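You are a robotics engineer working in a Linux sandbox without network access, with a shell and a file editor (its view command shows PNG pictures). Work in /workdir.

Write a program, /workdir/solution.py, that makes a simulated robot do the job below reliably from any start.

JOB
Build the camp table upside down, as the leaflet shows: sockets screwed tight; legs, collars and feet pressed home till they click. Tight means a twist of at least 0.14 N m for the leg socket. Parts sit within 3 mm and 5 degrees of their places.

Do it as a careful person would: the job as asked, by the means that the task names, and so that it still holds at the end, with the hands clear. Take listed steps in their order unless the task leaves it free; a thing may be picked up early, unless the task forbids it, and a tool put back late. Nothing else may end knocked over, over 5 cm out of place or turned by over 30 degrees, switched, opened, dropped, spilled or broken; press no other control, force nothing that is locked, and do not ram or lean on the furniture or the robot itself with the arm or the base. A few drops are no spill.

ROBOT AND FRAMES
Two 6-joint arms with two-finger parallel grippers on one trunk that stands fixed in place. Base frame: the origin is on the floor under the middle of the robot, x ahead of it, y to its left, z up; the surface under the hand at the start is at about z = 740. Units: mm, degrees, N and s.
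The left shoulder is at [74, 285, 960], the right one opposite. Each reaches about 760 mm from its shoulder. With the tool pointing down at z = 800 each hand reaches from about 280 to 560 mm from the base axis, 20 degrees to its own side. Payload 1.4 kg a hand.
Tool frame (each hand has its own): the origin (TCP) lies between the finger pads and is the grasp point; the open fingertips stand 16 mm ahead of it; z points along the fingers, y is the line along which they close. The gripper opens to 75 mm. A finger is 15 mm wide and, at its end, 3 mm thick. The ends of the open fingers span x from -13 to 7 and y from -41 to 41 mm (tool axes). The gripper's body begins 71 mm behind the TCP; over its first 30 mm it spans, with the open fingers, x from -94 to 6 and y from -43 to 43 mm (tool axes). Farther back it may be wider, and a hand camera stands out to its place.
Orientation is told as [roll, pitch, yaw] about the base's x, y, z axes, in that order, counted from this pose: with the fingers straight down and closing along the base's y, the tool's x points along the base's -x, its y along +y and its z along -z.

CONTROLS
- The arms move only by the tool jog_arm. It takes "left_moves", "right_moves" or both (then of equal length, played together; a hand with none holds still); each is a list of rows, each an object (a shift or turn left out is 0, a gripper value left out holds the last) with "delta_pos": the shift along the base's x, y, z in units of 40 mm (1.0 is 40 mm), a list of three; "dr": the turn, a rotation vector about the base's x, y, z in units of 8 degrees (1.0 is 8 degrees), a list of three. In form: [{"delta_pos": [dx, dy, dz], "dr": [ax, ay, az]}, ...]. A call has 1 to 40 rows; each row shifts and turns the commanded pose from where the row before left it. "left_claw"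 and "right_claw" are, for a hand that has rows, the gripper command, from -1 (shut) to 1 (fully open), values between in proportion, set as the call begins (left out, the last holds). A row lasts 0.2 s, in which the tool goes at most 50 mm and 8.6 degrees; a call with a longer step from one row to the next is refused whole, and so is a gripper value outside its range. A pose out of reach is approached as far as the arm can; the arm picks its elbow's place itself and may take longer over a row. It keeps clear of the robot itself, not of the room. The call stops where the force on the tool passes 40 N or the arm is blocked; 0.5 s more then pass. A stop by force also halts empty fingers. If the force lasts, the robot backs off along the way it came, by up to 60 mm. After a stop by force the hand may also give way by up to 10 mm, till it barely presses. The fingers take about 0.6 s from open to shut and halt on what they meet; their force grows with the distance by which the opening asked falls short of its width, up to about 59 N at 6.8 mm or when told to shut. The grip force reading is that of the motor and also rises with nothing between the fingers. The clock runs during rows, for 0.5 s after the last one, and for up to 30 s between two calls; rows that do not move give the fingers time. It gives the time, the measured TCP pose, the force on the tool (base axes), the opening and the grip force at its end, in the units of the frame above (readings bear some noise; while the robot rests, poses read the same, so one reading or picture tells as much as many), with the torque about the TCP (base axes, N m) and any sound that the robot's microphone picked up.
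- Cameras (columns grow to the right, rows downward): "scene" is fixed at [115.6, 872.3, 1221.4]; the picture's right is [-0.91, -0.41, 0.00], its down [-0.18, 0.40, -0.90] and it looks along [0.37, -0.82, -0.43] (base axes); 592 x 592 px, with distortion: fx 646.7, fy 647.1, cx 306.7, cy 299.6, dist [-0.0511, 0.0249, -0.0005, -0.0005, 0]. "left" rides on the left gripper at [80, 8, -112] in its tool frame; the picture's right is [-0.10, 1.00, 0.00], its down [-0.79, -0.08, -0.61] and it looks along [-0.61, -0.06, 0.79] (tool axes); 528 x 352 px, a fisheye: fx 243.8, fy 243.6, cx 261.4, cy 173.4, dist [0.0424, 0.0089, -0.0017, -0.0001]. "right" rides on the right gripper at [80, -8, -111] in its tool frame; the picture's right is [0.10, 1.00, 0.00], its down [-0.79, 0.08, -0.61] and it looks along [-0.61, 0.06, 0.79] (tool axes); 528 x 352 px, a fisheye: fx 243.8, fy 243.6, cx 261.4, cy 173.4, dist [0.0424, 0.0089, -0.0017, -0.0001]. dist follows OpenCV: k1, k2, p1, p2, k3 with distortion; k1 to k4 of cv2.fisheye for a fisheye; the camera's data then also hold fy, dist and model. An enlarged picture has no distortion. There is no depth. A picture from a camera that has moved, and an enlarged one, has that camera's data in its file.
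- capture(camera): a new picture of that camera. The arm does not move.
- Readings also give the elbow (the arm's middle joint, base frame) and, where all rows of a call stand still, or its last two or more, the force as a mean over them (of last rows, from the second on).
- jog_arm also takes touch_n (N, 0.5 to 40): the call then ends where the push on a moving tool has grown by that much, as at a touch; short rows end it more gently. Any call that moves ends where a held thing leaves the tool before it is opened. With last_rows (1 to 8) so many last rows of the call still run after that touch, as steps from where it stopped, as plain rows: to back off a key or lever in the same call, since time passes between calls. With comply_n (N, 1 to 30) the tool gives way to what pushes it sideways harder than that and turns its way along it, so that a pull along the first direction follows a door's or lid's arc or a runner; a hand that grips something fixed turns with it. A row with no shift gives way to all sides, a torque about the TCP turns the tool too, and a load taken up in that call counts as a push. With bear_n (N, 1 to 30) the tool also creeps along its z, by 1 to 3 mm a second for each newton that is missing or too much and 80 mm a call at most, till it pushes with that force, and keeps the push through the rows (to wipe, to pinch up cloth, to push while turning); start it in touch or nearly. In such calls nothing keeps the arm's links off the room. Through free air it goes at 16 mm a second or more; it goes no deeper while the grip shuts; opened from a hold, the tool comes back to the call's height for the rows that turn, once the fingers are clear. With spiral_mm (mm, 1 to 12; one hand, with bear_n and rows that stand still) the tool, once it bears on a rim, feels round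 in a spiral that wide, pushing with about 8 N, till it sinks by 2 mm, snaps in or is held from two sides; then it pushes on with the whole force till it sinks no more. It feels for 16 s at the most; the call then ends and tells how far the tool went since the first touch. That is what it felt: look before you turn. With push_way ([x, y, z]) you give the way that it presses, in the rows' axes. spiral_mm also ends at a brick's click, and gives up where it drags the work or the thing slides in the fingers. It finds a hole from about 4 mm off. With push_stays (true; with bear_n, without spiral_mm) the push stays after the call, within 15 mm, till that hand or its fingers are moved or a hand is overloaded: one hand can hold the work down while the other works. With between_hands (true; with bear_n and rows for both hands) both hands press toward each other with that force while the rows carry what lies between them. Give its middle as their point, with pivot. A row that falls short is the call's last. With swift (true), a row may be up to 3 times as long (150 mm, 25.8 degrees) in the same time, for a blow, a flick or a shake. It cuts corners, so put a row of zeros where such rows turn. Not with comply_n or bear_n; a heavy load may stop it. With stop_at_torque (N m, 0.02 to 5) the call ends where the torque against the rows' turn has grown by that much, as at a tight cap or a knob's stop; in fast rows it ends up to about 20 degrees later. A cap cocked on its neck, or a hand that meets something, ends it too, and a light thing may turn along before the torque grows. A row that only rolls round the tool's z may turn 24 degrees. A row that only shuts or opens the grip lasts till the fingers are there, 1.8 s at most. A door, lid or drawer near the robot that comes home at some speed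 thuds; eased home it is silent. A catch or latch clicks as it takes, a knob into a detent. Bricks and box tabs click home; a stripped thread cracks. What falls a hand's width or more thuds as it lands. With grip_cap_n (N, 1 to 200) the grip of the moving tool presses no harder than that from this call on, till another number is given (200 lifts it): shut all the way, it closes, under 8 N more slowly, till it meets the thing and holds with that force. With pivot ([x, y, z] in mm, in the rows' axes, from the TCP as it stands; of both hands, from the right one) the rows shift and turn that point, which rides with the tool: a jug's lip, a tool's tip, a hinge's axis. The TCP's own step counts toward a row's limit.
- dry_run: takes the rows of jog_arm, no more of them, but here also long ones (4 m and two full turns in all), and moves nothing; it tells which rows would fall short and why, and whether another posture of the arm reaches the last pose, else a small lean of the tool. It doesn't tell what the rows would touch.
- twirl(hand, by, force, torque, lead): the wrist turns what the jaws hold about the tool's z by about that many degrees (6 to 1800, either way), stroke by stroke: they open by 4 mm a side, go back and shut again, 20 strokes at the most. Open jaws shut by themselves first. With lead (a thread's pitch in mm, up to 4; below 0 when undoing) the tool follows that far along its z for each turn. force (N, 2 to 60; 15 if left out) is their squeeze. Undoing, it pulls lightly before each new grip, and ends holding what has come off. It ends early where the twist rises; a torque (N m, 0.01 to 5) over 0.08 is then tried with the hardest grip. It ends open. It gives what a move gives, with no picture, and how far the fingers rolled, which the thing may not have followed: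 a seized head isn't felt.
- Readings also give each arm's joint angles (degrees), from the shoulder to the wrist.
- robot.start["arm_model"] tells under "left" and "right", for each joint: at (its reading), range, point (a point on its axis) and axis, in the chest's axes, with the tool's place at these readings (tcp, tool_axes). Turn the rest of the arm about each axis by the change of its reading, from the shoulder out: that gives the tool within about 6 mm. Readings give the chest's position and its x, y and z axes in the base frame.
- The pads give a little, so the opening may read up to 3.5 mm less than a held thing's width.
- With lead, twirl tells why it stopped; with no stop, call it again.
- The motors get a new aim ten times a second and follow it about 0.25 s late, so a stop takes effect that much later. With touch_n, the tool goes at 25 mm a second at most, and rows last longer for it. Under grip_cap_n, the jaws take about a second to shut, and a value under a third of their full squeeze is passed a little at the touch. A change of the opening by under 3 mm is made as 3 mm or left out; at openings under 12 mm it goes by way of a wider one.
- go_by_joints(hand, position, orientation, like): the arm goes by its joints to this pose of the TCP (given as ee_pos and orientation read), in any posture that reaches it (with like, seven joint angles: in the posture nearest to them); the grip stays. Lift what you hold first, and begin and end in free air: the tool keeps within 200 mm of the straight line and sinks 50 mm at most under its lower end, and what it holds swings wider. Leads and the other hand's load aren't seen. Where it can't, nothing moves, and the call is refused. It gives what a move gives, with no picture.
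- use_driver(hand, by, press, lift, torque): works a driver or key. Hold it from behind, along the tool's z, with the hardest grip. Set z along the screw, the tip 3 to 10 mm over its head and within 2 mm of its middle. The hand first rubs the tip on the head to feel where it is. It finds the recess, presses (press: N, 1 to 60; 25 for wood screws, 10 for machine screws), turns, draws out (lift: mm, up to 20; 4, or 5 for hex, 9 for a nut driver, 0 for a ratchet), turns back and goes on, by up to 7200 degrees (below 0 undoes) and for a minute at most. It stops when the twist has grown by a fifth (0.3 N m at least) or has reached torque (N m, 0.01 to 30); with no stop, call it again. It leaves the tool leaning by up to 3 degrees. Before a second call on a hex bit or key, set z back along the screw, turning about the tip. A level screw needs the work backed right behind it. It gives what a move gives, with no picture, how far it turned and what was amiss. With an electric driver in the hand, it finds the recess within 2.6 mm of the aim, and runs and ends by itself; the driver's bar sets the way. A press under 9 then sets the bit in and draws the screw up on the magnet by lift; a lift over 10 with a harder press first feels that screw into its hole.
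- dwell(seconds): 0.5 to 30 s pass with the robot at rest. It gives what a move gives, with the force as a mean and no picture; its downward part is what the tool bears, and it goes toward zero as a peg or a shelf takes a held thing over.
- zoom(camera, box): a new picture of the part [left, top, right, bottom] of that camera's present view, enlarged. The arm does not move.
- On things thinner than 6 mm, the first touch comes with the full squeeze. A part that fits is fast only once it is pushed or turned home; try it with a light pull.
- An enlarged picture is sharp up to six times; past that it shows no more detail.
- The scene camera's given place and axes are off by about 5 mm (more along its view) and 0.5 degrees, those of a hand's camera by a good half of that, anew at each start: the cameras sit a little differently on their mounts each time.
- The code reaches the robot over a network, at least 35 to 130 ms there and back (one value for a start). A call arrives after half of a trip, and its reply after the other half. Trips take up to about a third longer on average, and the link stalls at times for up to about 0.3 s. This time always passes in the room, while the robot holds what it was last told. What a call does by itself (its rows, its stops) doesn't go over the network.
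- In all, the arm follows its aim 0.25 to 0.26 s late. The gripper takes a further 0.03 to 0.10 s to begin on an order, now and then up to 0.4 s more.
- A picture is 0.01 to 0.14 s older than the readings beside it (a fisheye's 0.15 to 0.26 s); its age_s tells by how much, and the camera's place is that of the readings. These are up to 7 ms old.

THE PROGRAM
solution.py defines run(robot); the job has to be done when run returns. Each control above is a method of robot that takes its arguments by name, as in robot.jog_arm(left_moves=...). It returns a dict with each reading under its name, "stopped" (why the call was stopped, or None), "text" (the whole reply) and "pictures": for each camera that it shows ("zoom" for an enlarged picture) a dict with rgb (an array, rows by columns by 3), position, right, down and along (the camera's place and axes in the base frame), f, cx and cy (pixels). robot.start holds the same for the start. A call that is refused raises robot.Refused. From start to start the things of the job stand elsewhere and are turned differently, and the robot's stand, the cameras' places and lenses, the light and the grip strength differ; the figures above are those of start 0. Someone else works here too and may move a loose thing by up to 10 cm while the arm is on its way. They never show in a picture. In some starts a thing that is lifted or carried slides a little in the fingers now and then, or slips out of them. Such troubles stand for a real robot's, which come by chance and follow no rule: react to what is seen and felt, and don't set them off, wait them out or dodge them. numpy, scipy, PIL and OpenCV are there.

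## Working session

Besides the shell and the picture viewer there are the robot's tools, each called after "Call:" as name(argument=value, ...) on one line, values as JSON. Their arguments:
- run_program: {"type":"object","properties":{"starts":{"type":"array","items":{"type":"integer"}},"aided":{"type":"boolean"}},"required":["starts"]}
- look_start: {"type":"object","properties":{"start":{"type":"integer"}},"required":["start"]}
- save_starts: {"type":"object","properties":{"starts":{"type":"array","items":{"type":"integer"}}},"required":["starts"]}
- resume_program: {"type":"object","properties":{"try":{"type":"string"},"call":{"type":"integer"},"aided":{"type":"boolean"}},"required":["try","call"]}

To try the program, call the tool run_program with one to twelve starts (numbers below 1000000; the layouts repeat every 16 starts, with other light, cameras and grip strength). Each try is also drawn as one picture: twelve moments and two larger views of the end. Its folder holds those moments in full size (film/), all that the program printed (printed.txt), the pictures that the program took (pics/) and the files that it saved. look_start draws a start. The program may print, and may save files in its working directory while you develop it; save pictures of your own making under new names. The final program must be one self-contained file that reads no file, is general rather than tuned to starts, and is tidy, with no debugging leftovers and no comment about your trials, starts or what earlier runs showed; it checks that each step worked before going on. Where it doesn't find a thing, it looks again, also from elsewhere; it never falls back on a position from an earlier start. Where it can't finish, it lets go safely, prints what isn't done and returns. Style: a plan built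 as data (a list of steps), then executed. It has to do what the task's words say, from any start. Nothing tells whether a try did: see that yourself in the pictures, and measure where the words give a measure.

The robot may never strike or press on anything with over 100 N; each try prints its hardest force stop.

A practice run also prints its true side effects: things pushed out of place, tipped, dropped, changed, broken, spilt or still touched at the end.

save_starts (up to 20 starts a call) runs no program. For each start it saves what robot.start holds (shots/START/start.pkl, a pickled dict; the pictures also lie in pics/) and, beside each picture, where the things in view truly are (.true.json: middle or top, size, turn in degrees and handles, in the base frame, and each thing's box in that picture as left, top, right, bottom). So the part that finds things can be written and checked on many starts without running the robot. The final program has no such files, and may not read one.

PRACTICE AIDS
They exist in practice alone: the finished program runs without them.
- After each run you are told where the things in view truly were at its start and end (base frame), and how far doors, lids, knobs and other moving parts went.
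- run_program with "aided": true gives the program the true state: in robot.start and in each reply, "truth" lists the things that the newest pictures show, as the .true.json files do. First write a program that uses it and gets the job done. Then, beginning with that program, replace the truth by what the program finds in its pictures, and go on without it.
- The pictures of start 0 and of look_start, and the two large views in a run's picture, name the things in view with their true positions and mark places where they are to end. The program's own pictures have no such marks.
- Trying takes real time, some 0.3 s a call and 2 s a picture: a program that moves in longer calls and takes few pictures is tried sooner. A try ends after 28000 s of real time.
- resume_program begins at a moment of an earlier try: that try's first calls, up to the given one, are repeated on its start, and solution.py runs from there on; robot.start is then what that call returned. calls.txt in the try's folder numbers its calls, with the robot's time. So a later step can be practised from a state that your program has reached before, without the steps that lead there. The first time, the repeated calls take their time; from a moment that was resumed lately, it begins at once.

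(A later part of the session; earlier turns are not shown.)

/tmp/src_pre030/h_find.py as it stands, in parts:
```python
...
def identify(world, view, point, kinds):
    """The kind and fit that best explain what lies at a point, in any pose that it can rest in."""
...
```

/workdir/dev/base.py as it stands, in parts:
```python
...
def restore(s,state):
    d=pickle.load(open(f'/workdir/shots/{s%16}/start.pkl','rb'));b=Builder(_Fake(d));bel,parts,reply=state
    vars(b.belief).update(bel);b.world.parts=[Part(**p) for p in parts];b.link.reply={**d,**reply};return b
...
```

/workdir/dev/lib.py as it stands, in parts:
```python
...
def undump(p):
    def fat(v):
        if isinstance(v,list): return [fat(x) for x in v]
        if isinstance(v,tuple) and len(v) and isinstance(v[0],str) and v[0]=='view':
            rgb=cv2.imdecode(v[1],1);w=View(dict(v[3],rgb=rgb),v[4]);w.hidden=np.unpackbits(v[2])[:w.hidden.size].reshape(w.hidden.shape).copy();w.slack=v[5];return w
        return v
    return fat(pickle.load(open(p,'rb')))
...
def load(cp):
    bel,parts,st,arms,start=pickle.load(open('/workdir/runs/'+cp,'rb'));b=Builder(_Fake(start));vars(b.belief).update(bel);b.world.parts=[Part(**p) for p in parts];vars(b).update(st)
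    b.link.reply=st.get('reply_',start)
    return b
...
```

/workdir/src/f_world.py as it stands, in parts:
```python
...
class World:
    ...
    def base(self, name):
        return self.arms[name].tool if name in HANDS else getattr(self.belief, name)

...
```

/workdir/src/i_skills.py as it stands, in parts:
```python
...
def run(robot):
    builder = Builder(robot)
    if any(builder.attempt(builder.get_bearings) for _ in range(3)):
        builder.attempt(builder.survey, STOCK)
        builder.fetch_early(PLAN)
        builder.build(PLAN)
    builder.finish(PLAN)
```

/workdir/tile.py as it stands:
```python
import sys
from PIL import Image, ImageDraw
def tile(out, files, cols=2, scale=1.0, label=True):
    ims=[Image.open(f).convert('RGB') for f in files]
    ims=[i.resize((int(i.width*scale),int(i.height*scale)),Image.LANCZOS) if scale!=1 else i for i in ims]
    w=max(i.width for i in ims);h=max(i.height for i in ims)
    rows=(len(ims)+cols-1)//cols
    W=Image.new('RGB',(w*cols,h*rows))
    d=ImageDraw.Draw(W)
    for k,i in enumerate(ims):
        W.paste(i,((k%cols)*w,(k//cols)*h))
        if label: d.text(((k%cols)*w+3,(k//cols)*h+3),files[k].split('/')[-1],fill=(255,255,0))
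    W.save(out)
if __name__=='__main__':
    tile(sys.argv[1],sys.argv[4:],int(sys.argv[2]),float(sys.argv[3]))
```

```bash
cd /workdir; ls runs/030_start48/dbg | grep id_ | head -30; python tile.py /tmp/a.png 4 0.5 $(ls runs/030_start48/dbg/*id_* | head -16)
```

```text
0033_id_foot.jpg
0034_id_foot.jpg
0035_id_socket.jpg
0036_id_foot.jpg
0037_id_foot.jpg
0038_id_foot.jpg
0039_id_foot.jpg
0040_id_foot.jpg
0041_id_foot.jpg
0042_id_foot.jpg
0043_id_foot.jpg
0044_id_collar.jpg
0045_id_socket.jpg
0048_id_foot.jpg
0049_id_foot.jpg
0050_id_socket.jpg
0051_id_foot.jpg
0052_id_socket.jpg
0053_id_collar.jpg
0054_id_foot.jpg
0055_id_foot.jpg
0056_id_collar.jpg
0057_id_foot.jpg
0058_id_collar.jpg
0059_id_foot.jpg
0060_id_foot.jpg
0061_id_socket.jpg
0062_id_foot.jpg
0063_id_foot.jpg
0064_id_foot.jpg
```

View /tmp/a.png

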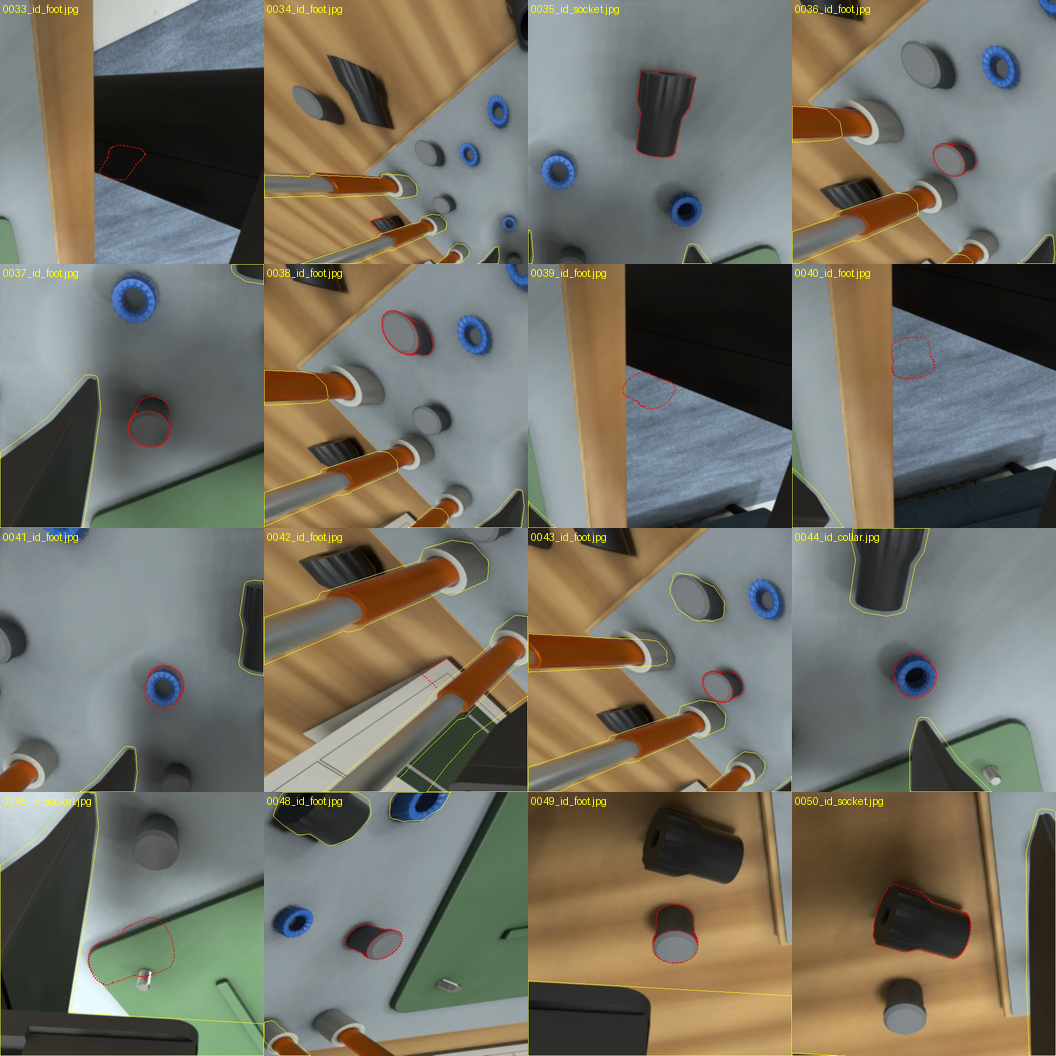

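```bash
cd /workdir; ls -la dev/ /tmp/*.pkl | head -80; ls runs/027_start16/dump | head -20; cat runs/030_start48/pics/008_zoom.json; echo; cat runs/030_start48/pics/007_left.json; head -12 runs/030_start48/calls.txt | cut -c1-200; cat runs/030_start48/printed.txt | head -30 | cut -c1-300
```

```text
-rw-r--r-- 1 agent agent 1771442 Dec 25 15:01 /tmp/R.pkl
-rw-r--r-- 1 agent agent  768516 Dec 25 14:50 /tmp/a.pkl
-rw-r--r-- 1 agent agent  828718 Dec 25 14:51 /tmp/b.pkl
-rw-r--r-- 1 agent agent  596880 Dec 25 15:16 /tmp/o0.pkl
-rw-r--r-- 1 agent agent  590456 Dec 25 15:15 /tmp/o1.pkl

dev/:
total 44048
drwxr-xr-x 3 agent agent     4096 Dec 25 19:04 .
drwxr-xr-x 9 agent agent     4096 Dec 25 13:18 ..
-rw-r--r-- 1 agent agent     9484 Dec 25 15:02 TT.pkl
drwxr-xr-x 2 agent agent     4096 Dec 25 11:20 __pycache__
-rw-r--r-- 1 agent agent     2085 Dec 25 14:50 base.py
-rw-r--r-- 1 agent agent     1831 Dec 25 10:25 cam.py
-rw-r--r-- 1 agent agent     1728 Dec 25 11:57 dbg.py
-rw-r--r-- 1 agent agent     1555 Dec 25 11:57 fake.py
-rw-r--r-- 1 agent agent      468 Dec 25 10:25 fingers.py
-rw-r--r-- 1 agent agent     1721 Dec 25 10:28 fiterr.py
-rw-r--r-- 1 agent agent      392 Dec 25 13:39 jog.py
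-rw-r--r-- 1 agent agent     2581 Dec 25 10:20 kin.py
-rw-r--r-- 1 agent agent     1592 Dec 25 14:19 lib.py
-rw-r--r-- 1 agent agent     1360 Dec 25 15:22 lint.py
-rw-r--r-- 1 agent agent     5157 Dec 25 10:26 loc0.py
-rw-r--r-- 1 agent agent   201218 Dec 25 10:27 loc005.pkl
-rw-r--r-- 1 agent agent     2158 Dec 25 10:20 mv.py
-rwxr-xr-x 1 agent agent      390 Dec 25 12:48 o
-rw-r--r-- 1 agent agent     1374 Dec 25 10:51 prof.py
-rw-r--r-- 1 agent agent     1211 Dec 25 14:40 s1.py
-rw-r--r-- 1 agent agent      538 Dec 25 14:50 s2.py
-rw-r--r-- 1 agent agent     1108 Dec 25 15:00 s3.py
-rw-r--r-- 1 agent agent      833 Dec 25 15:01 s4.py
-rw-r--r-- 1 agent agent     1536 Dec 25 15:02 s5.py
-rw-r--r-- 1 agent agent      626 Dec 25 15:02 s6.py
-rw-r--r-- 1 agent agent      859 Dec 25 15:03 s7.py
-rw-r--r-- 1 agent agent      813 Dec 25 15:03 s8.py
-rw-r--r-- 1 agent agent      662 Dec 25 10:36 stiff.py
-rw-r--r-- 1 agent agent      437 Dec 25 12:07 sub.py
-rw-r--r-- 1 agent agent      864 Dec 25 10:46 t1.py
-rw-r--r-- 1 agent agent      854 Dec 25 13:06 t10.py
-rw-r--r-- 1 agent agent      616 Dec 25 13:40 t11.py
-rw-r--r-- 1 agent agent      681 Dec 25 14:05 t12.py
-rw-r--r-- 1 agent agent      569 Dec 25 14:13 t13.py
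-rw-r--r-- 1 agent agent     1016 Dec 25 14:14 t14.py
-rw-r--r-- 1 agent agent     1217 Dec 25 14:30 t15.py
-rw-r--r-- 1 agent agent      589 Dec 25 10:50 t2.py
-rw-r--r-- 1 agent agent     1727 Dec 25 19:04 t20.py
-rw-r--r-- 1 agent agent     1524 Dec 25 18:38 t21.py
-rw-r--r-- 1 agent agent     1510 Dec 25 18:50 t22.py
-rw-r--r-- 1 agent agent      389 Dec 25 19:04 t23.py
-rw-r--r-- 1 agent agent     1000 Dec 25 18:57 t24.py
-rw-r--r-- 1 agent agent     1562 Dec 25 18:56 t25.py
-rw-r--r-- 1 agent agent      987 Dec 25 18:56 t26.py
-rw-r--r-- 1 agent agent     1791 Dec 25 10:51 t3.py
-rw-r--r-- 1 agent agent     2570 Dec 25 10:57 t4.py
-rw-r--r-- 1 agent agent      921 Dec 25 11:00 t5.py
-rw-r--r-- 1 agent agent     1142 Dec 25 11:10 t6.py
-rw-r--r-- 1 agent agent      619 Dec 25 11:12 t7.py
-rw-r--r-- 1 agent agent     2311 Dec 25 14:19 t8.py
-rw-r--r-- 1 agent agent      415 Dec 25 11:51 t9.py
-rw-r--r-- 1 agent agent     9337 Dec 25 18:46 tail.py
-rw-r--r-- 1 agent agent     1471 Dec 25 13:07 x1.py
-rw-r--r-- 1 agent agent      869 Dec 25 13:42 x2.py
-rw-r--r-- 1 agent agent      399 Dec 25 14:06 x3.py
-rw-r--r-- 1 agent agent      678 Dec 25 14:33 x4.py
-rw-r--r-- 1 agent agent     1142 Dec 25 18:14 x5.py
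-rw-r--r-- 1 agent agent     3329 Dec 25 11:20 xp.py
-rw-r--r-- 1 agent agent 44645999 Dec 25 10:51 z006.pkl
0006_1_find_fingers_x.pkl
0016_2_find_fingers_x.pkl
0024_3_wide.pkl
0025_4_id.pkl
0026_5_id.pkl
0027_6_id.pkl
0028_7_id.pkl
0029_8_id.pkl
0030_9_id.pkl
0031_10_id.pkl
0032_11_id.pkl
0033_12_id.pkl
0035_13_wide.pkl
0036_14_id.pkl
0037_15_id.pkl
0038_16_id.pkl
0039_17_id.pkl
0040_18_id.pkl
0041_19_id.pkl
0042_20_id.pkl
{"position": [363.1, 147.7, 1000.0], "right": [0.5804, 0.8143, 0.0092], "down": [0.5955, -0.4321, 0.6772], "along": [0.5555, -0.3876, -0.7357], "f": 509.0, "cx": 258.0, "cy": 300.1, "age_s": 0.182}
{"position": [363.1, 147.7, 1000.0], "right": [0.5804, 0.8143, 0.0092], "down": [0.5956, -0.4322, 0.6771], "along": [0.5554, -0.3875, -0.7358], "f": 243.8, "cx": 261.4, "cy": 173.4, "fy": 243.6, "dist": [0.0424, 0.0089, -0.0017, -0.0001], "model": "fisheye", "age_s": 0.186}1 0.1 s capture
2 0.2 s capture
3 0.5 s capture
4 5.3 s jog_arm
5 7.6 s jog_arm
6 7.7 s capture
7 8.4 s zoom
8 12.7 s jog_arm
9 12.7 s capture
10 13.3 s zoom
11 17.4 s jog_arm
12 17.4 s capture
```

```bash
cd /workdir; python - <<'E'
import pickle
T=pickle.load(open('dev/TT.pkl','rb'))
print(type(T))
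for k,v in (T.items() if isinstance(T,dict) else enumerate(T)):
    print(k,[(x[0][0],tuple(int(round(c)) for c in x[1]),round(x[2]) if len(x)>2 else None) for x in v])
E
cat src/a_geo.py
```

```text
<class 'dict'>
16 [('c', (-61, -214, 6), 0), ('c', (5, -274, 6), 0), ('c', (8, -368, 6), 0), ('f', (30, -212, 11), 0), ('f', (77, -338, 11), 0), ('f', (135, -473, 0), 0), ('s', (-66, -277, 14), 96), ('s', (81, -454, 3), 96), ('s', (193, -348, 3), 96), ('s', (-100, -430, 11), 71), ('f', (50, -389, 12), 1)]
17 [('c', (-73, -214, 6), 0), ('c', (-45, -326, 6), 0), ('c', (202, -326, -5), 0), ('f', (10, -346, 11), 0), ('f', (30, -212, 11), 0), ('f', (138, -467, 0), 0), ('s', (-189, -358, 2), 97), ('s', (-124, -454, 3), 96), ('s', (16, -476, 3), 96), ('s', (-37, -452, 3), 97), ('f', (75, -328, 11), 1)]
18 [('c', (-74, -212, 6), 0), ('c', (22, -239, 6), 0), ('c', (68, -373, 6), 0), ('f', (-5, -316, 11), 0), ('f', (18, -193, 11), 0), ('f', (209, -292, 0), 0), ('s', (-171, -110, 9), 74), ('s', (-145, -278, 14), 96), ('s', (-116, -440, 3), 96), ('f', (18, -391, 12), 0), ('s', (112, -466, 3), 97), ('c', (-43, -385, 5), 0)]
19 [('c', (-186, -128, -5), 0), ('c', (-45, -326, 6), 0), ('c', (-45, -212, 6), 0), ('f', (-94, -387, 11), 0), ('f', (30, -212, 11), 0), ('f', (58, -338, 11), 0), ('s', (-186, -444, 3), 96), ('s', (-134, -336, 14), 96), ('s', (69, -454, 3), 95), ('s', (-175, -235, 3), 96), ('c', (-44, -385, 5), 0), ('f', (6, -340, 12), 0)]
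20 [('c', (-67, -189, 6), 0), ('c', (-9, -328, 6), 0), ('c', (4, -290, 6), 0), ('f', (-116, -393, 11), 0), ('f', (30, -326, 11), 0), ('f', (30, -212, 11), 0), ('s', (-181, -243, 3), 95), ('s', (-44, -455, 3), 96), ('s', (161, -474, 3), 96), ('c', (-44, -384, 5), 0), ('f', (31, -385, 12), 1)]
21 [('c', (-145, -55, 6), 0), ('c', (-45, -212, 6), 0), ('c', (78, -323, 6), 0), ('f', (-54, -406, 11), 0), ('f', (-24, -341, 11), 0), ('f', (49, -215, 11), 0), ('s', (-153, 17, 14), 96), ('s', (41, -475, 3), 96), ('s', (196, -315, 3), 95), ('s', (-16, -458, 3), 97), ('f', (63, -376, 12), 1), ('c', (8, -385, 5), 0)]
24 [('c', (-36, -198, 6), 0), ('c', (-35, -442, -5), 0), ('c', (23, -344, 6), 0), ('f', (30, -212, 11), 0), ('f', (67, -326, 11), 0), ('f', (176, -293, 0), 0), ('s', (-199, -186, 2), 99), ('s', (-91, -276, 14), 96), ('s', (27, -477, 3), 96), ('c', (-45, -386, 6), 1), ('s', (130, -459, 4), 96), ('f', (72, -392, 12), 1)]
25 [('c', (-68, -198, 6), 0), ('c', (-45, -326, 6), 0), ('c', (76, -391, 6), 0), ('f', (-5, -188, 11), 0), ('f', (68, -341, 11), 0), ('f', (170, -393, 0), 0), ('s', (-184, -425, 3), 95), ('s', (-149, -194, 14), 96), ('s', (-34, -456, 3), 96), ('s', (-3, -265, 14), 97), ('f', (31, -385, 11), 1), ('c', (-46, -386, 6), 0)]
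27 [('c', (-64, -220, 6), 0), ('c', (-45, -326, 6), 0), ('c', (153, -489, -5), 0), ('f', (30, -326, 11), 0), ('f', (46, -204, 11), 0), ('f', (173, -398, 0), 0), ('s', (-198, -100, 9), 0), ('s', (-137, -294, 14), 96), ('s', (180, -301, 3), 96), ('s', (-122, -220, 15), 97), ('c', (-43, -385, 5), 0), ('f', (66, -379, 11), 1)]
28 [('c', (-145, -152, 6), 0), ('c', (-59, -191, 6), 0), ('c', (-14, -321, 6), 0), ('f', (-176, -55, 0), 0), ('f', (29, -200, 11), 0), ('f', (30, -326, 11), 0), ('s', (-22, -275, 14), 96), ('s', (50, -443, 3), 96), ('s', (186, -288, 3), 96), ('s', (-29, -464, 5), 96), ('c', (-44, -384, 5), 0), ('f', (31, -384, 12), 0)]
29 [('c', (-57, -209, 6), 0), ('c', (-45, -326, 6), 0), ('c', (230, -370, -5), 0), ('f', (-116, -375, 11), 0), ('f', (-4, -336, 11), 0), ('f', (75, -196, 11), 0), ('s', (-147, -444, 3), 96), ('s', (-46, -437, 8), 77), ('s', (77, -431, 10), 121), ('s', (-146, -280, 14), 97), ('c', (39, -335, 5), 0), ('f', (-4, -380, 12), 1)]
30 [('c', (-167, -41, 0), 43), ('c', (-67, -202, 6), 0), ('c', (69, -333, 6), 0), ('f', (-36, -261, 11), 0), ('f', (-12, -198, 11), 0), ('f', (59, -380, 11), 0), ('s', (-182, -424, 3), 95), ('s', (-80, -446, 3), 96), ('s', (62, -231, 14), 96), ('s', (175, -424, 4), 96), ('f', (-19, -387, 12), 1)]
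"""Builds the camp table upside down: sockets, legs, braces, collars and feet.

The hand cameras calibrate the arms against the board and the table top, and measure every
part before it is gripped, in the fingers and where it ends up. A small planner picks hand,
grip and path, and sets a part down in between where one grip can't do the move.
Lengths are in mm, angles in degrees, poses are 4x4 matrices in the robot's base frame.
"""
import contextlib
import copy
import functools
import itertools
import math
import re
from dataclasses import dataclass, field, replace

import cv2
import numpy as np
from scipy.linalg import block_diag
from scipy.ndimage import gaussian_filter1d, maximum_filter1d
from scipy.sparse.csgraph import dijkstra
from scipy.spatial.distance import cdist
from scipy.spatial.transform import Rotation

cv2.setNumThreads(1)


class Setback(Exception):
    """An attempt didn't work out; looking again and retrying may help."""


class Outdated(Setback):
    """A closer look has shown that a move needs planning anew."""


class Stopped(Setback):
    """The robot ended a move early."""


# ---------------------------------------------------------------- rigid motion

EX, EY, UP = np.eye(3)


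def norm(v):
    return np.sqrt(np.sum(np.square(v), axis=-1))


def unit(v):
    v = np.asarray(v, float)
    return v / np.maximum(norm(v), 1e-12)[..., None]


def rotation(vector):
    return Rotation.from_rotvec(vector, degrees=True).as_matrix()


def rotvec(matrix):
    return Rotation.from_matrix(matrix).as_rotvec(degrees=True)


def pose(turn=np.eye(3), at=(0, 0, 0)):
    turn, at = np.asarray(turn, float), np.asarray(at, float)
    out = np.zeros(np.broadcast_shapes(turn.shape[:-2], at.shape[:-1]) + (4, 4))
    out[..., :3, :3], out[..., :3, 3], out[..., 3, 3] = turn, at, 1
    return out


def shift(x=0.0, y=0.0, z=0.0):
    return pose(at=(x, y, z))


def spin(axis, degrees):
    return pose(rotation(np.multiply.outer(np.asarray(degrees, float), axis)))


def inverse(frame):
    back = np.swapaxes(frame[..., :3, :3], -1, -2)
    return pose(back, -(back @ frame[..., :3, 3:])[..., 0])


def carry(frame, points):
    return np.asarray(points, float) @ frame[:3, :3].T + frame[:3, 3]


def moved(frame, by):
    return pose(frame[..., :3, :3], frame[..., :3, 3] + by)


def nudged(frame, twist):
    """Turns a frame about its own origin and shifts it, both in base axes."""
    return pose(rotation(twist[:3]) @ frame[:3, :3], frame[:3, 3] + twist[3:])


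def swung(frame, pivot, degrees):
    """Turns a frame about the upright through a point."""
    return pose(at=pivot) @ spin(UP, degrees) @ moved(frame, -pivot)


def twist_between(start, end):
    turn = rotvec(end[..., :3, :3] @ np.swapaxes(start[..., :3, :3], -1, -2))
    return np.concatenate([turn, end[..., :3, 3] - start[..., :3, 3]], -1)


def angle(a, b):
    return np.degrees(np.arccos(np.clip(np.sum(unit(a) * unit(b), -1), -1, 1)))


def pointing(heading, tilt, at):
    """A tool pose: fingers down, then tilted toward the heading."""
    return pose(at=at) @ spin(UP, heading) @ spin(EY, 180 - np.asarray(tilt, float))


# ---------------------------------------------------------------- arm kinematics

HANDS = ("left", "right")
SIDE = {"left": -1.0, "right": 1.0}
MOUNT = {"left": np.array([60.0, 300.0, 960.0]), "right": np.array([60.0, -300.0, 960.0])}
SHOULDER, UPPER_ARM, FOREARM, WRIST = 20.0, 264.0, math.hypot(245, 60), 74.0
FOREARM_BEND = math.atan2(60, 245)
TOOL_OFFSET, TOOL_LENGTH = 44.0, 166.3
JOINT_LOW = np.array([-148.0, -88.0, 22.0, -88.0, 2.0, -118.0])
JOINT_HIGH = np.array([148.0, 118.0, 175.0, 88.0, 178.0, 118.0])
JOINT_FRICTION = np.array([0.13, 0.33, 0.25, 0.26, 0.26, 0.15])
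JOINT_STIFFNESS = np.array([80.0, 80.0, 80.0, 10.0, 10.0, 10.0])


def chain(hand, joints):
    """Tool pose, and a point on each joint's axis with that axis."""
    q = np.radians(joints)[..., None]
    side = SIDE[hand]
    yaw = side * q[..., 0, :]
    out = np.cos(yaw) * EX + np.sin(yaw) * EY
    across = np.cos(yaw) * EY - np.sin(yaw) * EX

    def leaning(t):
        return np.sin(t) * out + np.cos(t) * UP

    pitch = q[..., 1, :] + q[..., 2, :] + q[..., 3, :]
    mount = MOUNT[hand] + 0 * out
    shoulder = mount + SHOULDER * out
    elbow = shoulder + UPPER_ARM * leaning(q[..., 1, :])
    wrist = elbow + FOREARM * leaning(q[..., 1, :] + q[..., 2, :] - FOREARM_BEND)
    cross = wrist + WRIST * leaning(pitch)
    back = leaning(pitch + math.pi / 2)
    sway, roll = side * (math.pi / 2 - q[..., 4, :]), side * q[..., 5, :]
    z = np.cos(sway) * leaning(pitch) + np.sin(sway) * across
    x = np.cos(roll) * back + np.sin(roll) * np.cross(z, back)
    tool = pose(np.stack([x, np.cross(z, x), z], -1), cross + TOOL_LENGTH * z + TOOL_OFFSET * x)
    points = np.stack([mount, shoulder, elbow, wrist, cross, cross], -2)
    axes = np.stack([side * UP + 0 * out, across, across, across, side * back, side * z], -2)
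    return tool, points, axes


def forward(hand, joints):
    return chain(hand, joints)[0]


def backward(hand, tool):
    """Joint angles for tool poses; they lie outside the limits where a pose is out of reach."""
    side = SIDE[hand]
    x, z = tool[..., :3, 0], tool[..., :3, 2]
    cross = tool[..., :3, 3] - TOOL_LENGTH * z - TOOL_OFFSET * x - MOUNT[hand]
    out = unit(cross * [1, 1, 0])
    sway = np.arcsin(np.clip(np.sum(z * np.cross(UP, out), -1), -1, 1))
    pitch = np.arctan2(np.sum(z * out, -1), z[..., 2]) % (2 * math.pi)
    far = np.sum(cross * out, -1) - SHOULDER - WRIST * np.sin(pitch)
    high = cross[..., 2] - WRIST * np.cos(pitch)
    cosine = (far**2 + high**2 - UPPER_ARM**2 - FOREARM**2) / (2 * UPPER_ARM * FOREARM)
    bend = np.arccos(np.clip(cosine, -1, 1))
    lift = np.arctan2(far, high) - np.arctan2(FOREARM * np.sin(bend), UPPER_ARM + FOREARM * np.cos(bend))
    back = np.cos(pitch)[..., None] * out - np.sin(pitch)[..., None] * UP
    roll = np.arctan2(np.sum(x * np.cross(z, back), -1), np.sum(x * back, -1))
    elbow = bend + FOREARM_BEND
    return np.degrees(np.stack([side * np.arctan2(out[..., 1], out[..., 0]), lift, elbow,
                                pitch - lift - elbow, math.pi / 2 - side * sway, side * roll], -1))


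def joint_room(joints):
    """Degrees left to the nearest joint limit."""
    return np.minimum(joints - JOINT_LOW, JOINT_HIGH - joints).min(-1)


def wind_up(hand, joints, force):
    """How far the soft joints must be aimed beyond where they stand to exert a force with the fingers."""
    tool, points, axes = chain(hand, joints)
    torques = np.sum(axes * np.cross((tool[..., None, :3, 3] - points) / 1000, force), -1)
    return np.degrees(torques / JOINT_STIFFNESS)


def lag(hand, joints, force):
    """How many mm the fingers stay behind their aim, along any base axis, while they press down with a force."""
    return np.abs(forward(hand, joints + wind_up(hand, joints, -force * UP)) - forward(hand, joints))[..., :3, 3].max(-1)


def weight_torques(hand, joints):
    """Rough gravity load (N m) on the shoulder, the elbow and the two wrist joints."""
    tool, points, axes = chain(hand, joints)
    masses = np.triu(np.tile([1.0, 0.9, 0.75, 0.7], (4, 1)))
    ends = np.concatenate([points[..., 2:5, :], points[..., 4:5, :] + 140 * tool[..., None, :3, 2]], -2)
    levers = masses @ ((points[..., 1:5, :] + ends) / 2) - masses.sum(1)[:, None] * points[..., 1:5, :]
    return np.sum(np.cross(levers, -9.81e-3 * UP) * axes[..., 1:5, :], -1)
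```

```bash
cd /workdir; for f in dev/s3.py dev/s4.py dev/s5.py dev/s6.py dev/s7.py dev/s8.py dev/x4.py dev/x5.py; do echo "## $f"; cat $f; done; for r in runs/027_*; do echo $r $(ls $r/dump | grep -c wide) $(ls $r/dump | grep -c _id); done; cat build.py
```

```text
## dev/s3.py
exec(open('/workdir/dev/base.py').read())
R=pickle.load(open('/tmp/a.pkl','rb'))+pickle.load(open('/tmp/b.pkl','rb'))
def region(view,kind,frame):
    cover=np.zeros_like(view.hidden)
    for _,v in SHAPES[kind].pieces: cv2.fillConvexPoly(cover,cv2.convexHull(np.round(view.project(carry(frame,v))).astype(np.int32)),1)
    c=carry(frame,SHAPES[kind].middle);sc=norm(view.project(c+view.frame[:3,0])-view.project(c))
    d=cv2.distanceTransform(1-cover,cv2.DIST_L2,3)/sc
    ins=(cover>0);out=(d>1.5)&(d<4.5);vis=view.hidden==0
    m=np.clip(tint(view.image,'blue')-1.0,0,1) if kind=='collar' else greyness(view.image)
    L=np.log(view.image.mean(-1)+8)
    f=lambda a,k:a[k&vis].mean() if (k&vis).sum()>5 else np.nan
    return f(m,ins),f(m,out),(ins&vis).sum()/max(ins.sum(),1),f(L,out)-f(L,ins),sc
for r in R:
    view=undump(r['f'])[0];r['reg']=region(view,r['kind'],r['fit'].frame);r['q']=r['fit'].quality;r['tilt']=angle(r['fit'].frame[:3,2],UP);r['n']=len(r['fit'].matched)
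    r['va']=angle(carry(r['fit'].frame,SHAPES[r['kind']].middle)-view.frame[:3,3],-UP)
pickle.dump(R,open('/tmp/R.pkl','wb'))
## dev/s4.py
exec(open('/workdir/dev/base.py').read())
R=pickle.load(open('/tmp/R.pkl','rb'))
print(len(R),np.mean([r['t'] for r in R]))
for s in map(int,sys.argv[1:]):
    T=truths(s);print('== start',s)
    rs=sorted([r for r in R if r['s']==s and r['q']>0.42],key=lambda r:-r['q']);groups=[]
    for r in rs:
        g=next((g for g in groups if norm(g[0]['c']-r['c'])<18),None)
        (g.append(r) if g else groups.append([r]))
    for g in groups:
        t=[t for t in T if norm(np.array(t[1])-g[0]['c'])<18]
        print(g[0]['c'].round().astype(int),t and f'{t[0][0][:4]}{t[0][2]:.0f}','|',' | '.join(f"{r['kind'][:1]}{r['tilt']:.0f} q{r['q']*100:.0f} i{r['reg'][0]*100:.0f} o{r['reg'][1]*100:.0f} v{r['reg'][2]*100:.0f}" for r in g[:5]))
    print('missed',[t for t in T if not any(norm(np.array(t[1])-g[0]['c'])<18 for g in groups)])
## dev/s5.py
exec(open('/workdir/dev/base.py').read())
from PIL import Image
def sheet(items,path,cols=5,size=208):
    ims=[]
    for view,kind,frame,label in items:
        im=np.clip(view.rgb*(150/max(np.percentile(view.rgb,80),40)),0,255).astype(np.uint8)
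        cs,_=cv2.findContours(view.hidden,cv2.RETR_LIST,cv2.CHAIN_APPROX_NONE);cv2.drawContours(im,cs,-1,(255,255,0),1)
        for u in view.project(silhouette(view,SHAPES[kind].pieces,frame,9).points): cv2.circle(im,(int(round(u[0])),int(round(u[1]))),1,(255,0,0),-1)
        c=carry(frame,SHAPES[kind].middle);u=view.project(c);r=(32+SHAPES[kind].rod+SHAPES[kind].long*60)*norm(view.project(c+view.frame[:3,0])-u)
        im=cv2.resize(cv2.getRectSubPix(im,(int(2*r),int(2*r)),(float(u[0]),float(u[1]))),(size,size),interpolation=cv2.INTER_AREA)
        cv2.putText(im,label,(2,12),0,0.42,(255,255,255),1);ims.append(im)
    ims+=[0*ims[0]]*(-len(ims)%cols)
    Image.fromarray(np.vstack([np.hstack(ims[i:i+cols]) for i in range(0,len(ims),cols)])).save(path)
if __name__=='__main__':
    R=pickle.load(open('/tmp/R.pkl','rb'));items=[]
    for r in R:
        t=[t for t in truths(r['s']) if norm(np.array(t[1])-r['c'])<14 and (t[0]=='collar')==(r['kinds'][0]=='collar')]
        if t and r['reg'][2]>0.8 and (r['q']<0.62 or r['kind']!=t[0][0] or abs(r['tilt']-t[0][2])>15):
            items.append((undump(r['f'])[0],r['kind'],r['fit'].frame,f"{r['s']} {t[0][0][:1]}{t[0][2]:.0f} > {r['kind'][:1]}{r['tilt']:.0f} q{r['q']:.2f}"))
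    print(len(items));sheet(items[:30],'/tmp/w.png')
## dev/s6.py
exec(open('/workdir/dev/base.py').read())
R=pickle.load(open('/tmp/R.pkl','rb'));TT={}
for s in sorted({r['s'] for r in R}):
    T=[(k,np.array(c),t) for k,c,t in truths(s)]
    for r in sorted([r for r in R if r['s']==s],key=lambda r:-r['q']):
        c=r['c']
        if r['q']>0.55 and r['reg'][2]>0.6 and c[1]<180 and not (abs(c[0]-115)<15 and -400<c[1]<-200) and c[0]>-205 and all(norm(c-t[1])>20 for t in T) and sum(t[0]==r['kind'] for t in T)<4: T.append((r['kind'],c,r['tilt']));print(s,r['kind'],c.round(),round(r['tilt']),round(r['q'],2))
    TT[s]=T;print(s,len(T))
pickle.dump(TT,open('/workdir/dev/TT.pkl','wb'))
## dev/s7.py
exec(open('/workdir/dev/base.py').read())
R=pickle.load(open('/tmp/R.pkl','rb'));out=[]
for r in R[int(sys.argv[1])::2]:
    if r['p'][0]<-196 or r['kinds'][0]=='leg': continue
    view,hand,state,point,kinds=undump(r['f']);b=restore(r['s'],state);W=b.world
    if W.room(balls(point,0))<5: continue
    kinds=kinds[:2]
    if kinds!=['collar'] and any(k=='collar' and norm((c-r['p'])[:2])<16 for k,c,t in pickle.load(open('/workdir/dev/TT.pkl','rb'))[r['s']]): continue
    if r['q']<0.25: continue
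    kind,fit=identify(W,view,point,kinds)
    out.append(dict(r,kind=kind,fit=fit,q=fit.quality,tilt=angle(fit.frame[:3,2],UP),c=carry(inverse(b.belief.board)@fit.frame,SHAPES[kind].middle),shown=shown(view,kind,fit.frame),room=W.room(carry_balls(fit.frame,part_balls(kind))),dist=view.distance(point)))
pickle.dump(out,open(f'/tmp/o{sys.argv[1]}.pkl','wb'))
## dev/s8.py
exec(open('/workdir/dev/s5.py').read().replace("if __name__=='__main__'","if 0"))
R=pickle.load(open('/tmp/o0.pkl','rb'))+pickle.load(open('/tmp/o1.pkl','rb'));TT=pickle.load(open('/workdir/dev/TT.pkl','rb'))
G={};items=[]
for r in R:
    if r['room']<-3: continue
    t=[t for t in TT[r['s']] if norm(t[1]-r['c'])<6 and t[0]==r['kind'] and abs(t[2]-r['tilt'])<15]
    ok=bool(t);G.setdefault((r['kind'],ok,r['shown']>0.85),[]).append(r['q'])
    if (not ok and r['q']>0.6) or (ok and r['q']<0.55): items.append((undump(r['f'])[0],r['kind'],r['fit'].frame,f"{r['s']} {'OK' if ok else 'BAD'} {r['kind'][:1]}{r['tilt']:.0f} q{r['q']:.2f} v{r['shown']:.1f}"))
for k,v in sorted(G.items()): print(k,len(v),np.histogram(v,[0,.5,.55,.6,.65,.7,.75,.8,.9,1.01])[0])
print(len(items));sheet(items[:35],'/tmp/w.png',7,150)
## dev/x4.py
def _state(b): return copy.deepcopy(vars(b.belief)),[dict(vars(p)) for p in b.world.parts],{k:v for k,v in b.link.reply.items() if k not in('pictures','truth')}
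def _inspect(self,arm,view):
    world=self.world;_dump('wide',view,arm.hand,_state(self))
    for point,kinds in suspects(world,view)[:9]:
        key=[p for p in _G.setdefault('seen',[]) if norm(p-point)<14]
        if len(key)>=2: continue
        _G['seen'].append(point)
        close=self.close_up(arm,point+block((-38,-38,-12),(38,38,20)),())
        _dump('id',close,arm.hand,_state(self),point,kinds);_log('suspect',point,kinds[0])
Builder.inspect=_inspect
Builder.build=lambda self,steps:_save(self,'cp00')
## dev/x5.py

_call=Link.call
def _call2(self,control,**a):
    o=_call(self,control,**a)
    if _G.get('verbose'):
        h=_G['verbose'];_log('   w',control,[k for k in a if 'moves' in k],self.reply[h+'_grip_width'],self.reply[h+'_finger_force'],read_pose(self.reply,h)[:3,3])
    return o
Link.call=_call2
def _run(r):
    b=Builder(r);b.get_bearings();b.survey(['foot']);W=b.world
    legs=[p for p in W.parts if p.kind=='leg']
    caps=[(5,20,10,3),(8,4,14,20)][os.getcwd()[-1] in '13579']
    for cap,leg,foot in zip(caps,legs,W.loose('foot')):
        def one():
            SHAPES['foot'].squeeze=cap;leg.slot=None
            F=W.frame(leg)@shift(z=146)
            goals=[Stance(W,foot,F,supports=[leg],force=16)]
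            moves=route(W,foot,goals)
            if len(moves)!=1: raise Setback('no direct route')
            _G['verbose']=moves[0].hand;_log('CAP',cap)
            arm,seat=b.carry_out(foot,moves[0])
            arm.grip(0,30)
            done=arm.press(seat);_log('DONE',done)
            b.release(arm,foot,F);foot.slot=9
        if not b.attempt(one):
            _G['verbose']=None;b.recover()
        _G['verbose']=None
runs/027_start16 15 90
runs/027_start17 15 98
runs/027_start18 15 80
runs/027_start19 15 77
runs/027_start20 15 72
runs/027_start21 15 97
runs/027_start24 15 98
runs/027_start25 15 92
runs/027_start27 15 106
runs/027_start28 15 78
runs/027_start29 15 86
runs/027_start30 15 80
"""build.py | build.py dev [run/cp.pkl [until]] [x=dev/file.py]"""
import glob,sys
s=''.join(open(f).read().rstrip('\n')+'\n\n\n' for f in sorted(glob.glob('/workdir/src/[a-z]_*.py'))).rstrip('\n')+'\n'
x=[a[2:] for a in sys.argv if a.startswith('x=')];A=[a for a in sys.argv if not a.startswith('x=')]
if len(A)>1:
    res=A[2] if len(A)>2 else None;until=int(A[3]) if len(A)>3 else None
    s+=open('/workdir/dev/tail.py').read()+f"RESUME={res and '/workdir/runs/'+res!r};UNTIL={until}\n"
    for f in x: s+=open(f).read()
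    if res: print([l for l in open('/workdir/runs/'+res.split('/')[0]+'/out.txt') if 'CHECKPOINT '+res.split('/')[1][:-4]+' ' in l])
compile(s,'s','exec');open('/workdir/solution.py','w').write(s)
```

```bash
cd /workdir; for r in runs/030_*; do n=$(grep -m1 CHECKPOINT $r/out.txt | cut -c1-80); echo $r ids $(awk '/CHECKPOINT/{exit} /identify/{c++} END{print c}' $r/out.txt) views $(awk '/CHECKPOINT/{exit} / inspect /{c++} END{print c}' $r/out.txt) $n $(tail -1 $r/out.txt); done; ls -la --time-style=full-iso runs/030_start45/out.txt runs/030_start45/solution.py runs/030_start45/film.png runs/030_start45/cp0[0-3].pkl runs/030_start55/out.txt runs/030_start55/solution.py runs/030_start55/cp00.pkl runs/030_start55/pics/001_scene.png runs/030_start45/pics/001_scene.png; for r in runs/030_*; do echo $r $(date -r $(ls $r/dump/* | head -1) +%T) $(date -r $r/out.txt +%T); done
```

```text
runs/030_start44 ids 193 views 23 [274 919] END pics 235 cpu 805
runs/030_start45 ids 45 views 7 [88 217] CHECKPOINT cp00 pics 71 cpu 173 [1299 2237] END pics 322 cpu 441
runs/030_start46 ids 41 views 6 [83 207] CHECKPOINT cp00 pics 66 cpu 329 [924 1794] END pics 261 cpu 863
runs/030_start47 ids 39 views 6 [81 190] CHECKPOINT cp00 pics 64 cpu 153 [1298 2124] END pics 292 cpu 405
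runs/030_start48 ids 195 views 22 [273 885] END pics 236 cpu 803
runs/030_start49 ids 48 views 6 [89 202] CHECKPOINT cp00 pics 73 cpu 163 [1386 2342] END pics 339 cpu 488
runs/030_start50 ids 144 views 26 [231 684] CHECKPOINT cp00 pics 189 cpu 616 [657 1628] END pics 297 cpu 801
runs/030_start51 ids 65 views 6 [107 251] CHECKPOINT cp00 pics 90 cpu 217 [1546 2654] END pics 380 cpu 550
runs/030_start52 ids 120 views 19 [194 619] CHECKPOINT cp00 pics 158 cpu 526 [716 1726] END pics 298 cpu 804
runs/030_start53 ids 64 views 10 [117 348] CHECKPOINT cp00 pics 93 cpu 284 [1337 2452] END pics 382 cpu 623
runs/030_start54 ids 25 views 2 [58 130] CHECKPOINT cp00 pics 46 cpu 99 [1336 2298] END pics 308 cpu 393
runs/030_start55 ids 35 views 6 [77 179] CHECKPOINT cp00 pics 60 cpu 135 [1516 2553] END pics 347 cpu 690
-rw-r--r-- 1 agent agent 3052372 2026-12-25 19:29:32.835276543 +0000 runs/030_start45/cp00.pkl
-rw-r--r-- 1 agent agent 2217256 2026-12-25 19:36:22.825765191 +0000 runs/030_start45/cp01.pkl
-rw-r--r-- 1 agent agent 2217924 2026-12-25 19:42:40.093765191 +0000 runs/030_start45/cp02.pkl
-rw-r--r-- 1 agent agent 2218369 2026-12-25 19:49:58.677765191 +0000 runs/030_start45/cp03.pkl
-rw-r--r-- 1 agent agent 1035701 1970-01-01 00:00:00.000000000 +0000 runs/030_start45/film.png
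-rw-r--r-- 1 agent agent  131674 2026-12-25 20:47:28.913765191 +0000 runs/030_start45/out.txt
-rw-r--r-- 1 agent agent  482931 1970-01-01 00:00:00.000000000 +0000 runs/030_start45/pics/001_scene.png
-rw-r--r-- 1 agent agent  129920 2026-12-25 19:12:40.427655027 +0000 runs/030_start45/solution.py
-rw-r--r-- 1 agent agent 3051890 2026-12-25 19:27:46.859081413 +0000 runs/030_start55/cp00.pkl
-rw-r--r-- 1 agent agent  154414 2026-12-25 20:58:30.333765191 +0000 runs/030_start55/out.txt
-rw-r--r-- 1 agent agent  473610 1970-01-01 00:00:00.000000000 +0000 runs/030_start55/pics/001_scene.png
-rw-r--r-- 1 agent agent  129920 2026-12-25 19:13:52.073521025 +0000 runs/030_start55/solution.py
runs/030_start44 19:13:01 20:12:52
runs/030_start45 19:13:02 20:47:28
runs/030_start46 19:14:23 20:45:26
runs/030_start47 19:13:00 20:42:59
runs/030_start48 19:13:33 20:13:06
runs/030_start49 19:13:37 20:51:28
runs/030_start50 19:13:32 20:34:05
runs/030_start51 19:14:27 20:58:09
runs/030_start52 19:14:17 20:38:15
runs/030_start53 19:13:01 20:55:08
runs/030_start54 19:13:36 20:45:36
runs/030_start55 19:14:27 20:58:30
```

```bash
cd /workdir; cat > dev/u1.py <<'E'
exec(open('/workdir/dev/base.py').read())
import cProfile,pstats
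fs=sorted(glob.glob('/workdir/runs/027_start16/dump/*_id.pkl'))[:24]
D=[]
for f in fs:
    view,hand,state,point,kinds=undump(f);D.append((restore(16,state).world,view,point,kinds[:2]))
def go():
    for W,view,point,kinds in D:
        t=time.process_time();kind,fit=identify(W,view,point,kinds);print(point.round(),kinds,kind,round(fit.quality,2),round(time.process_time()-t,2),view.rgb.shape)
cProfile.run('go()','/tmp/prof');pstats.Stats('/tmp/prof').sort_stats('cumtime').print_stats(32)
E
OMP_NUM_THREADS=1 python dev/u1.py 2>&1 | cut -c1-150; env | grep -i -e omp -e thread; python -c "import numpy; numpy.show_config()" | grep -i -A2 blas | head
```

```text
[ 507. -399.  752.] ['socket', 'foot'] socket 0.77 2.29 (528, 528, 3)
[ 464. -165.  752.] ['socket', 'foot'] foot 0.98 1.53 (528, 528, 3)
[ 551. -409.  752.] ['socket', 'foot'] foot 0.99 2.16 (528, 528, 3)
[ 481. -334.  752.] ['socket', 'foot'] foot 0.98 1.83 (528, 528, 3)
[ 370. -235.  752.] ['socket', 'foot'] socket 0.9 1.48 (528, 528, 3)
[ 508. -289.  752.] ['socket', 'foot'] foot 0.96 1.37 (528, 528, 3)
[ 376. -166.  752.] ['socket', 'foot'] foot 0.4 1.73 (528, 528, 3)
[ 392. -335.  752.] ['socket', 'foot'] foot 0.47 1.56 (528, 528, 3)
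[ 442. -223.  752.] ['collar'] collar 0.82 0.58 (528, 528, 3)
[ 363. -233.  752.] ['socket', 'foot'] socket 0.94 1.41 (528, 528, 3)
[ 465. -162.  752.] ['socket', 'foot'] foot 0.96 2.06 (528, 528, 3)
[ 562. -421.  752.] ['socket', 'foot'] foot 0.96 1.31 (528, 528, 3)
[ 509. -408.  752.] ['socket', 'foot'] socket 0.82 1.21 (528, 528, 3)
[ 336. -390.  752.] ['socket', 'foot'] socket 0.89 4.49 (528, 528, 3)
[ 512. -289.  752.] ['socket', 'foot'] foot 0.86 1.7 (528, 528, 3)
[ 376. -208.  752.] ['socket', 'foot'] socket 0.95 2.31 (528, 528, 3)
[ 392. -335.  752.] ['socket', 'foot'] foot 0.56 1.63 (528, 528, 3)
[ 375. -159.  752.] ['collar'] collar 0.96 2.79 (528, 528, 3)
[232. 140. 752.] ['socket', 'foot'] foot 0.53 1.6 (528, 528, 3)
[232.  89. 752.] ['socket', 'foot'] foot 0.58 1.84 (528, 528, 3)
[ 234. -101.  752.] ['socket', 'foot'] foot 0.51 1.65 (528, 528, 3)
[ 443. -222.  752.] ['collar'] collar 1.0 2.53 (528, 528, 3)
[ 362. -162.  752.] ['socket', 'foot'] foot 0.48 2.42 (528, 528, 3)
[ 563. -420.  751.] ['socket', 'foot'] foot 0.98 1.58 (528, 528, 3)
Fri Dec 25 21:06:54 2026    /tmp/prof

         2472458 function calls (2464053 primitive calls) in 45.622 seconds

   Ordered by: cumulative time
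   List reduced from 330 to 32 due to restriction <32>

   ncalls  tottime  percall  cumtime  percall filename:lineno(function)
        1    0.000    0.000   45.626   45.626 {built-in method builtins.exec}
        1    0.000    0.000   45.625   45.625 <string>:1(<module>)
        1    0.001    0.001   45.625   45.625 /workdir/dev/u1.py:7(go)
       24    0.005    0.000   45.611    1.900 /workdir/src/h_find.py:63(identify)
       25    0.032    0.001   44.030    1.761 /workdir/src/h_find.py:65(fits)
       25    2.739    0.110   38.351    1.534 /workdir/src/c_vision.py:334(search)
       69    0.022    0.000   29.635    0.429 /workdir/src/c_vision.py:340(<lambda>)
       69    1.011    0.015   29.384    0.426 /workdir/src/c_vision.py:317(rim_maps)
     1356    1.190    0.001   18.180    0.013 /workdir/src/c_vision.py:111(contrast)
     8136    5.314    0.001   14.047    0.002 /workdir/src/c_vision.py:101(tint)
    68582   13.668    0.000   13.668    0.000 {method 'reduce' of 'numpy.ufunc' objects}
     1650    0.172    0.000   10.073    0.006 {built-in method builtins.sum}
     4068    0.347    0.000    9.696    0.002 /workdir/src/c_vision.py:114(<genexpr>)
     9302    0.068    0.000    8.747    0.001 {method 'sum' of 'numpy.ndarray' objects}
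     4140    0.496    0.000    6.134    0.001 /workdir/src/c_vision.py:324(<genexpr>)
     2091    1.408    0.001    6.089    0.003 /workdir/src/c_vision.py:145(silhouette)
     8670    5.901    0.001    5.901    0.001 {remap}
       98    0.004    0.000    4.413    0.045 /workdir/src/h_find.py:38(refine)
     1284    0.280    0.000    4.274    0.003 /workdir/src/c_vision.py:106(greyness)
    33925    0.714    0.000    4.193    0.000 /workdir/src/a_geo.py:44(norm)
       98    0.007    0.000    4.186    0.043 /workdir/src/c_vision.py:276(fit_shape)
       98    0.180    0.002    4.146    0.042 /workdir/src/c_vision.py:228(align)
     3886    0.105    0.000    2.367    0.001 /workdir/src/f_world.py:165(rest)
     3822    0.022    0.000    1.976    0.001 {method 'mean' of 'numpy.ndarray' objects}
     3934    0.118    0.000    1.900    0.000 /workdir/src/f_world.py:158(level)
       47    0.025    0.001    1.531    0.033 /workdir/src/h_find.py:54(lying_at)
      150    0.643    0.004    1.455    0.010 /workdir/src/c_vision.py:210(best_guess)
       98    0.002    0.000    1.209    0.012 /workdir/src/h_find.py:47(grounded)


    "blas": {
      "name": "scipy-openblas",
      "found": true,
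      "version": "0.3.30",
--
      "openblas configuration": "OpenBLAS 0.3.30  USE64BITINT DYNAMIC_ARCH NO_AFFINITY Haswell MAX_THREADS=64",
      "pc file directory": "/project/.openblas"
    },
numpy/__config__.py:155: UserWarning: Install `pyyaml` for better output
  warnings.warn("Install `pyyaml` for better output", stacklevel=1)
```

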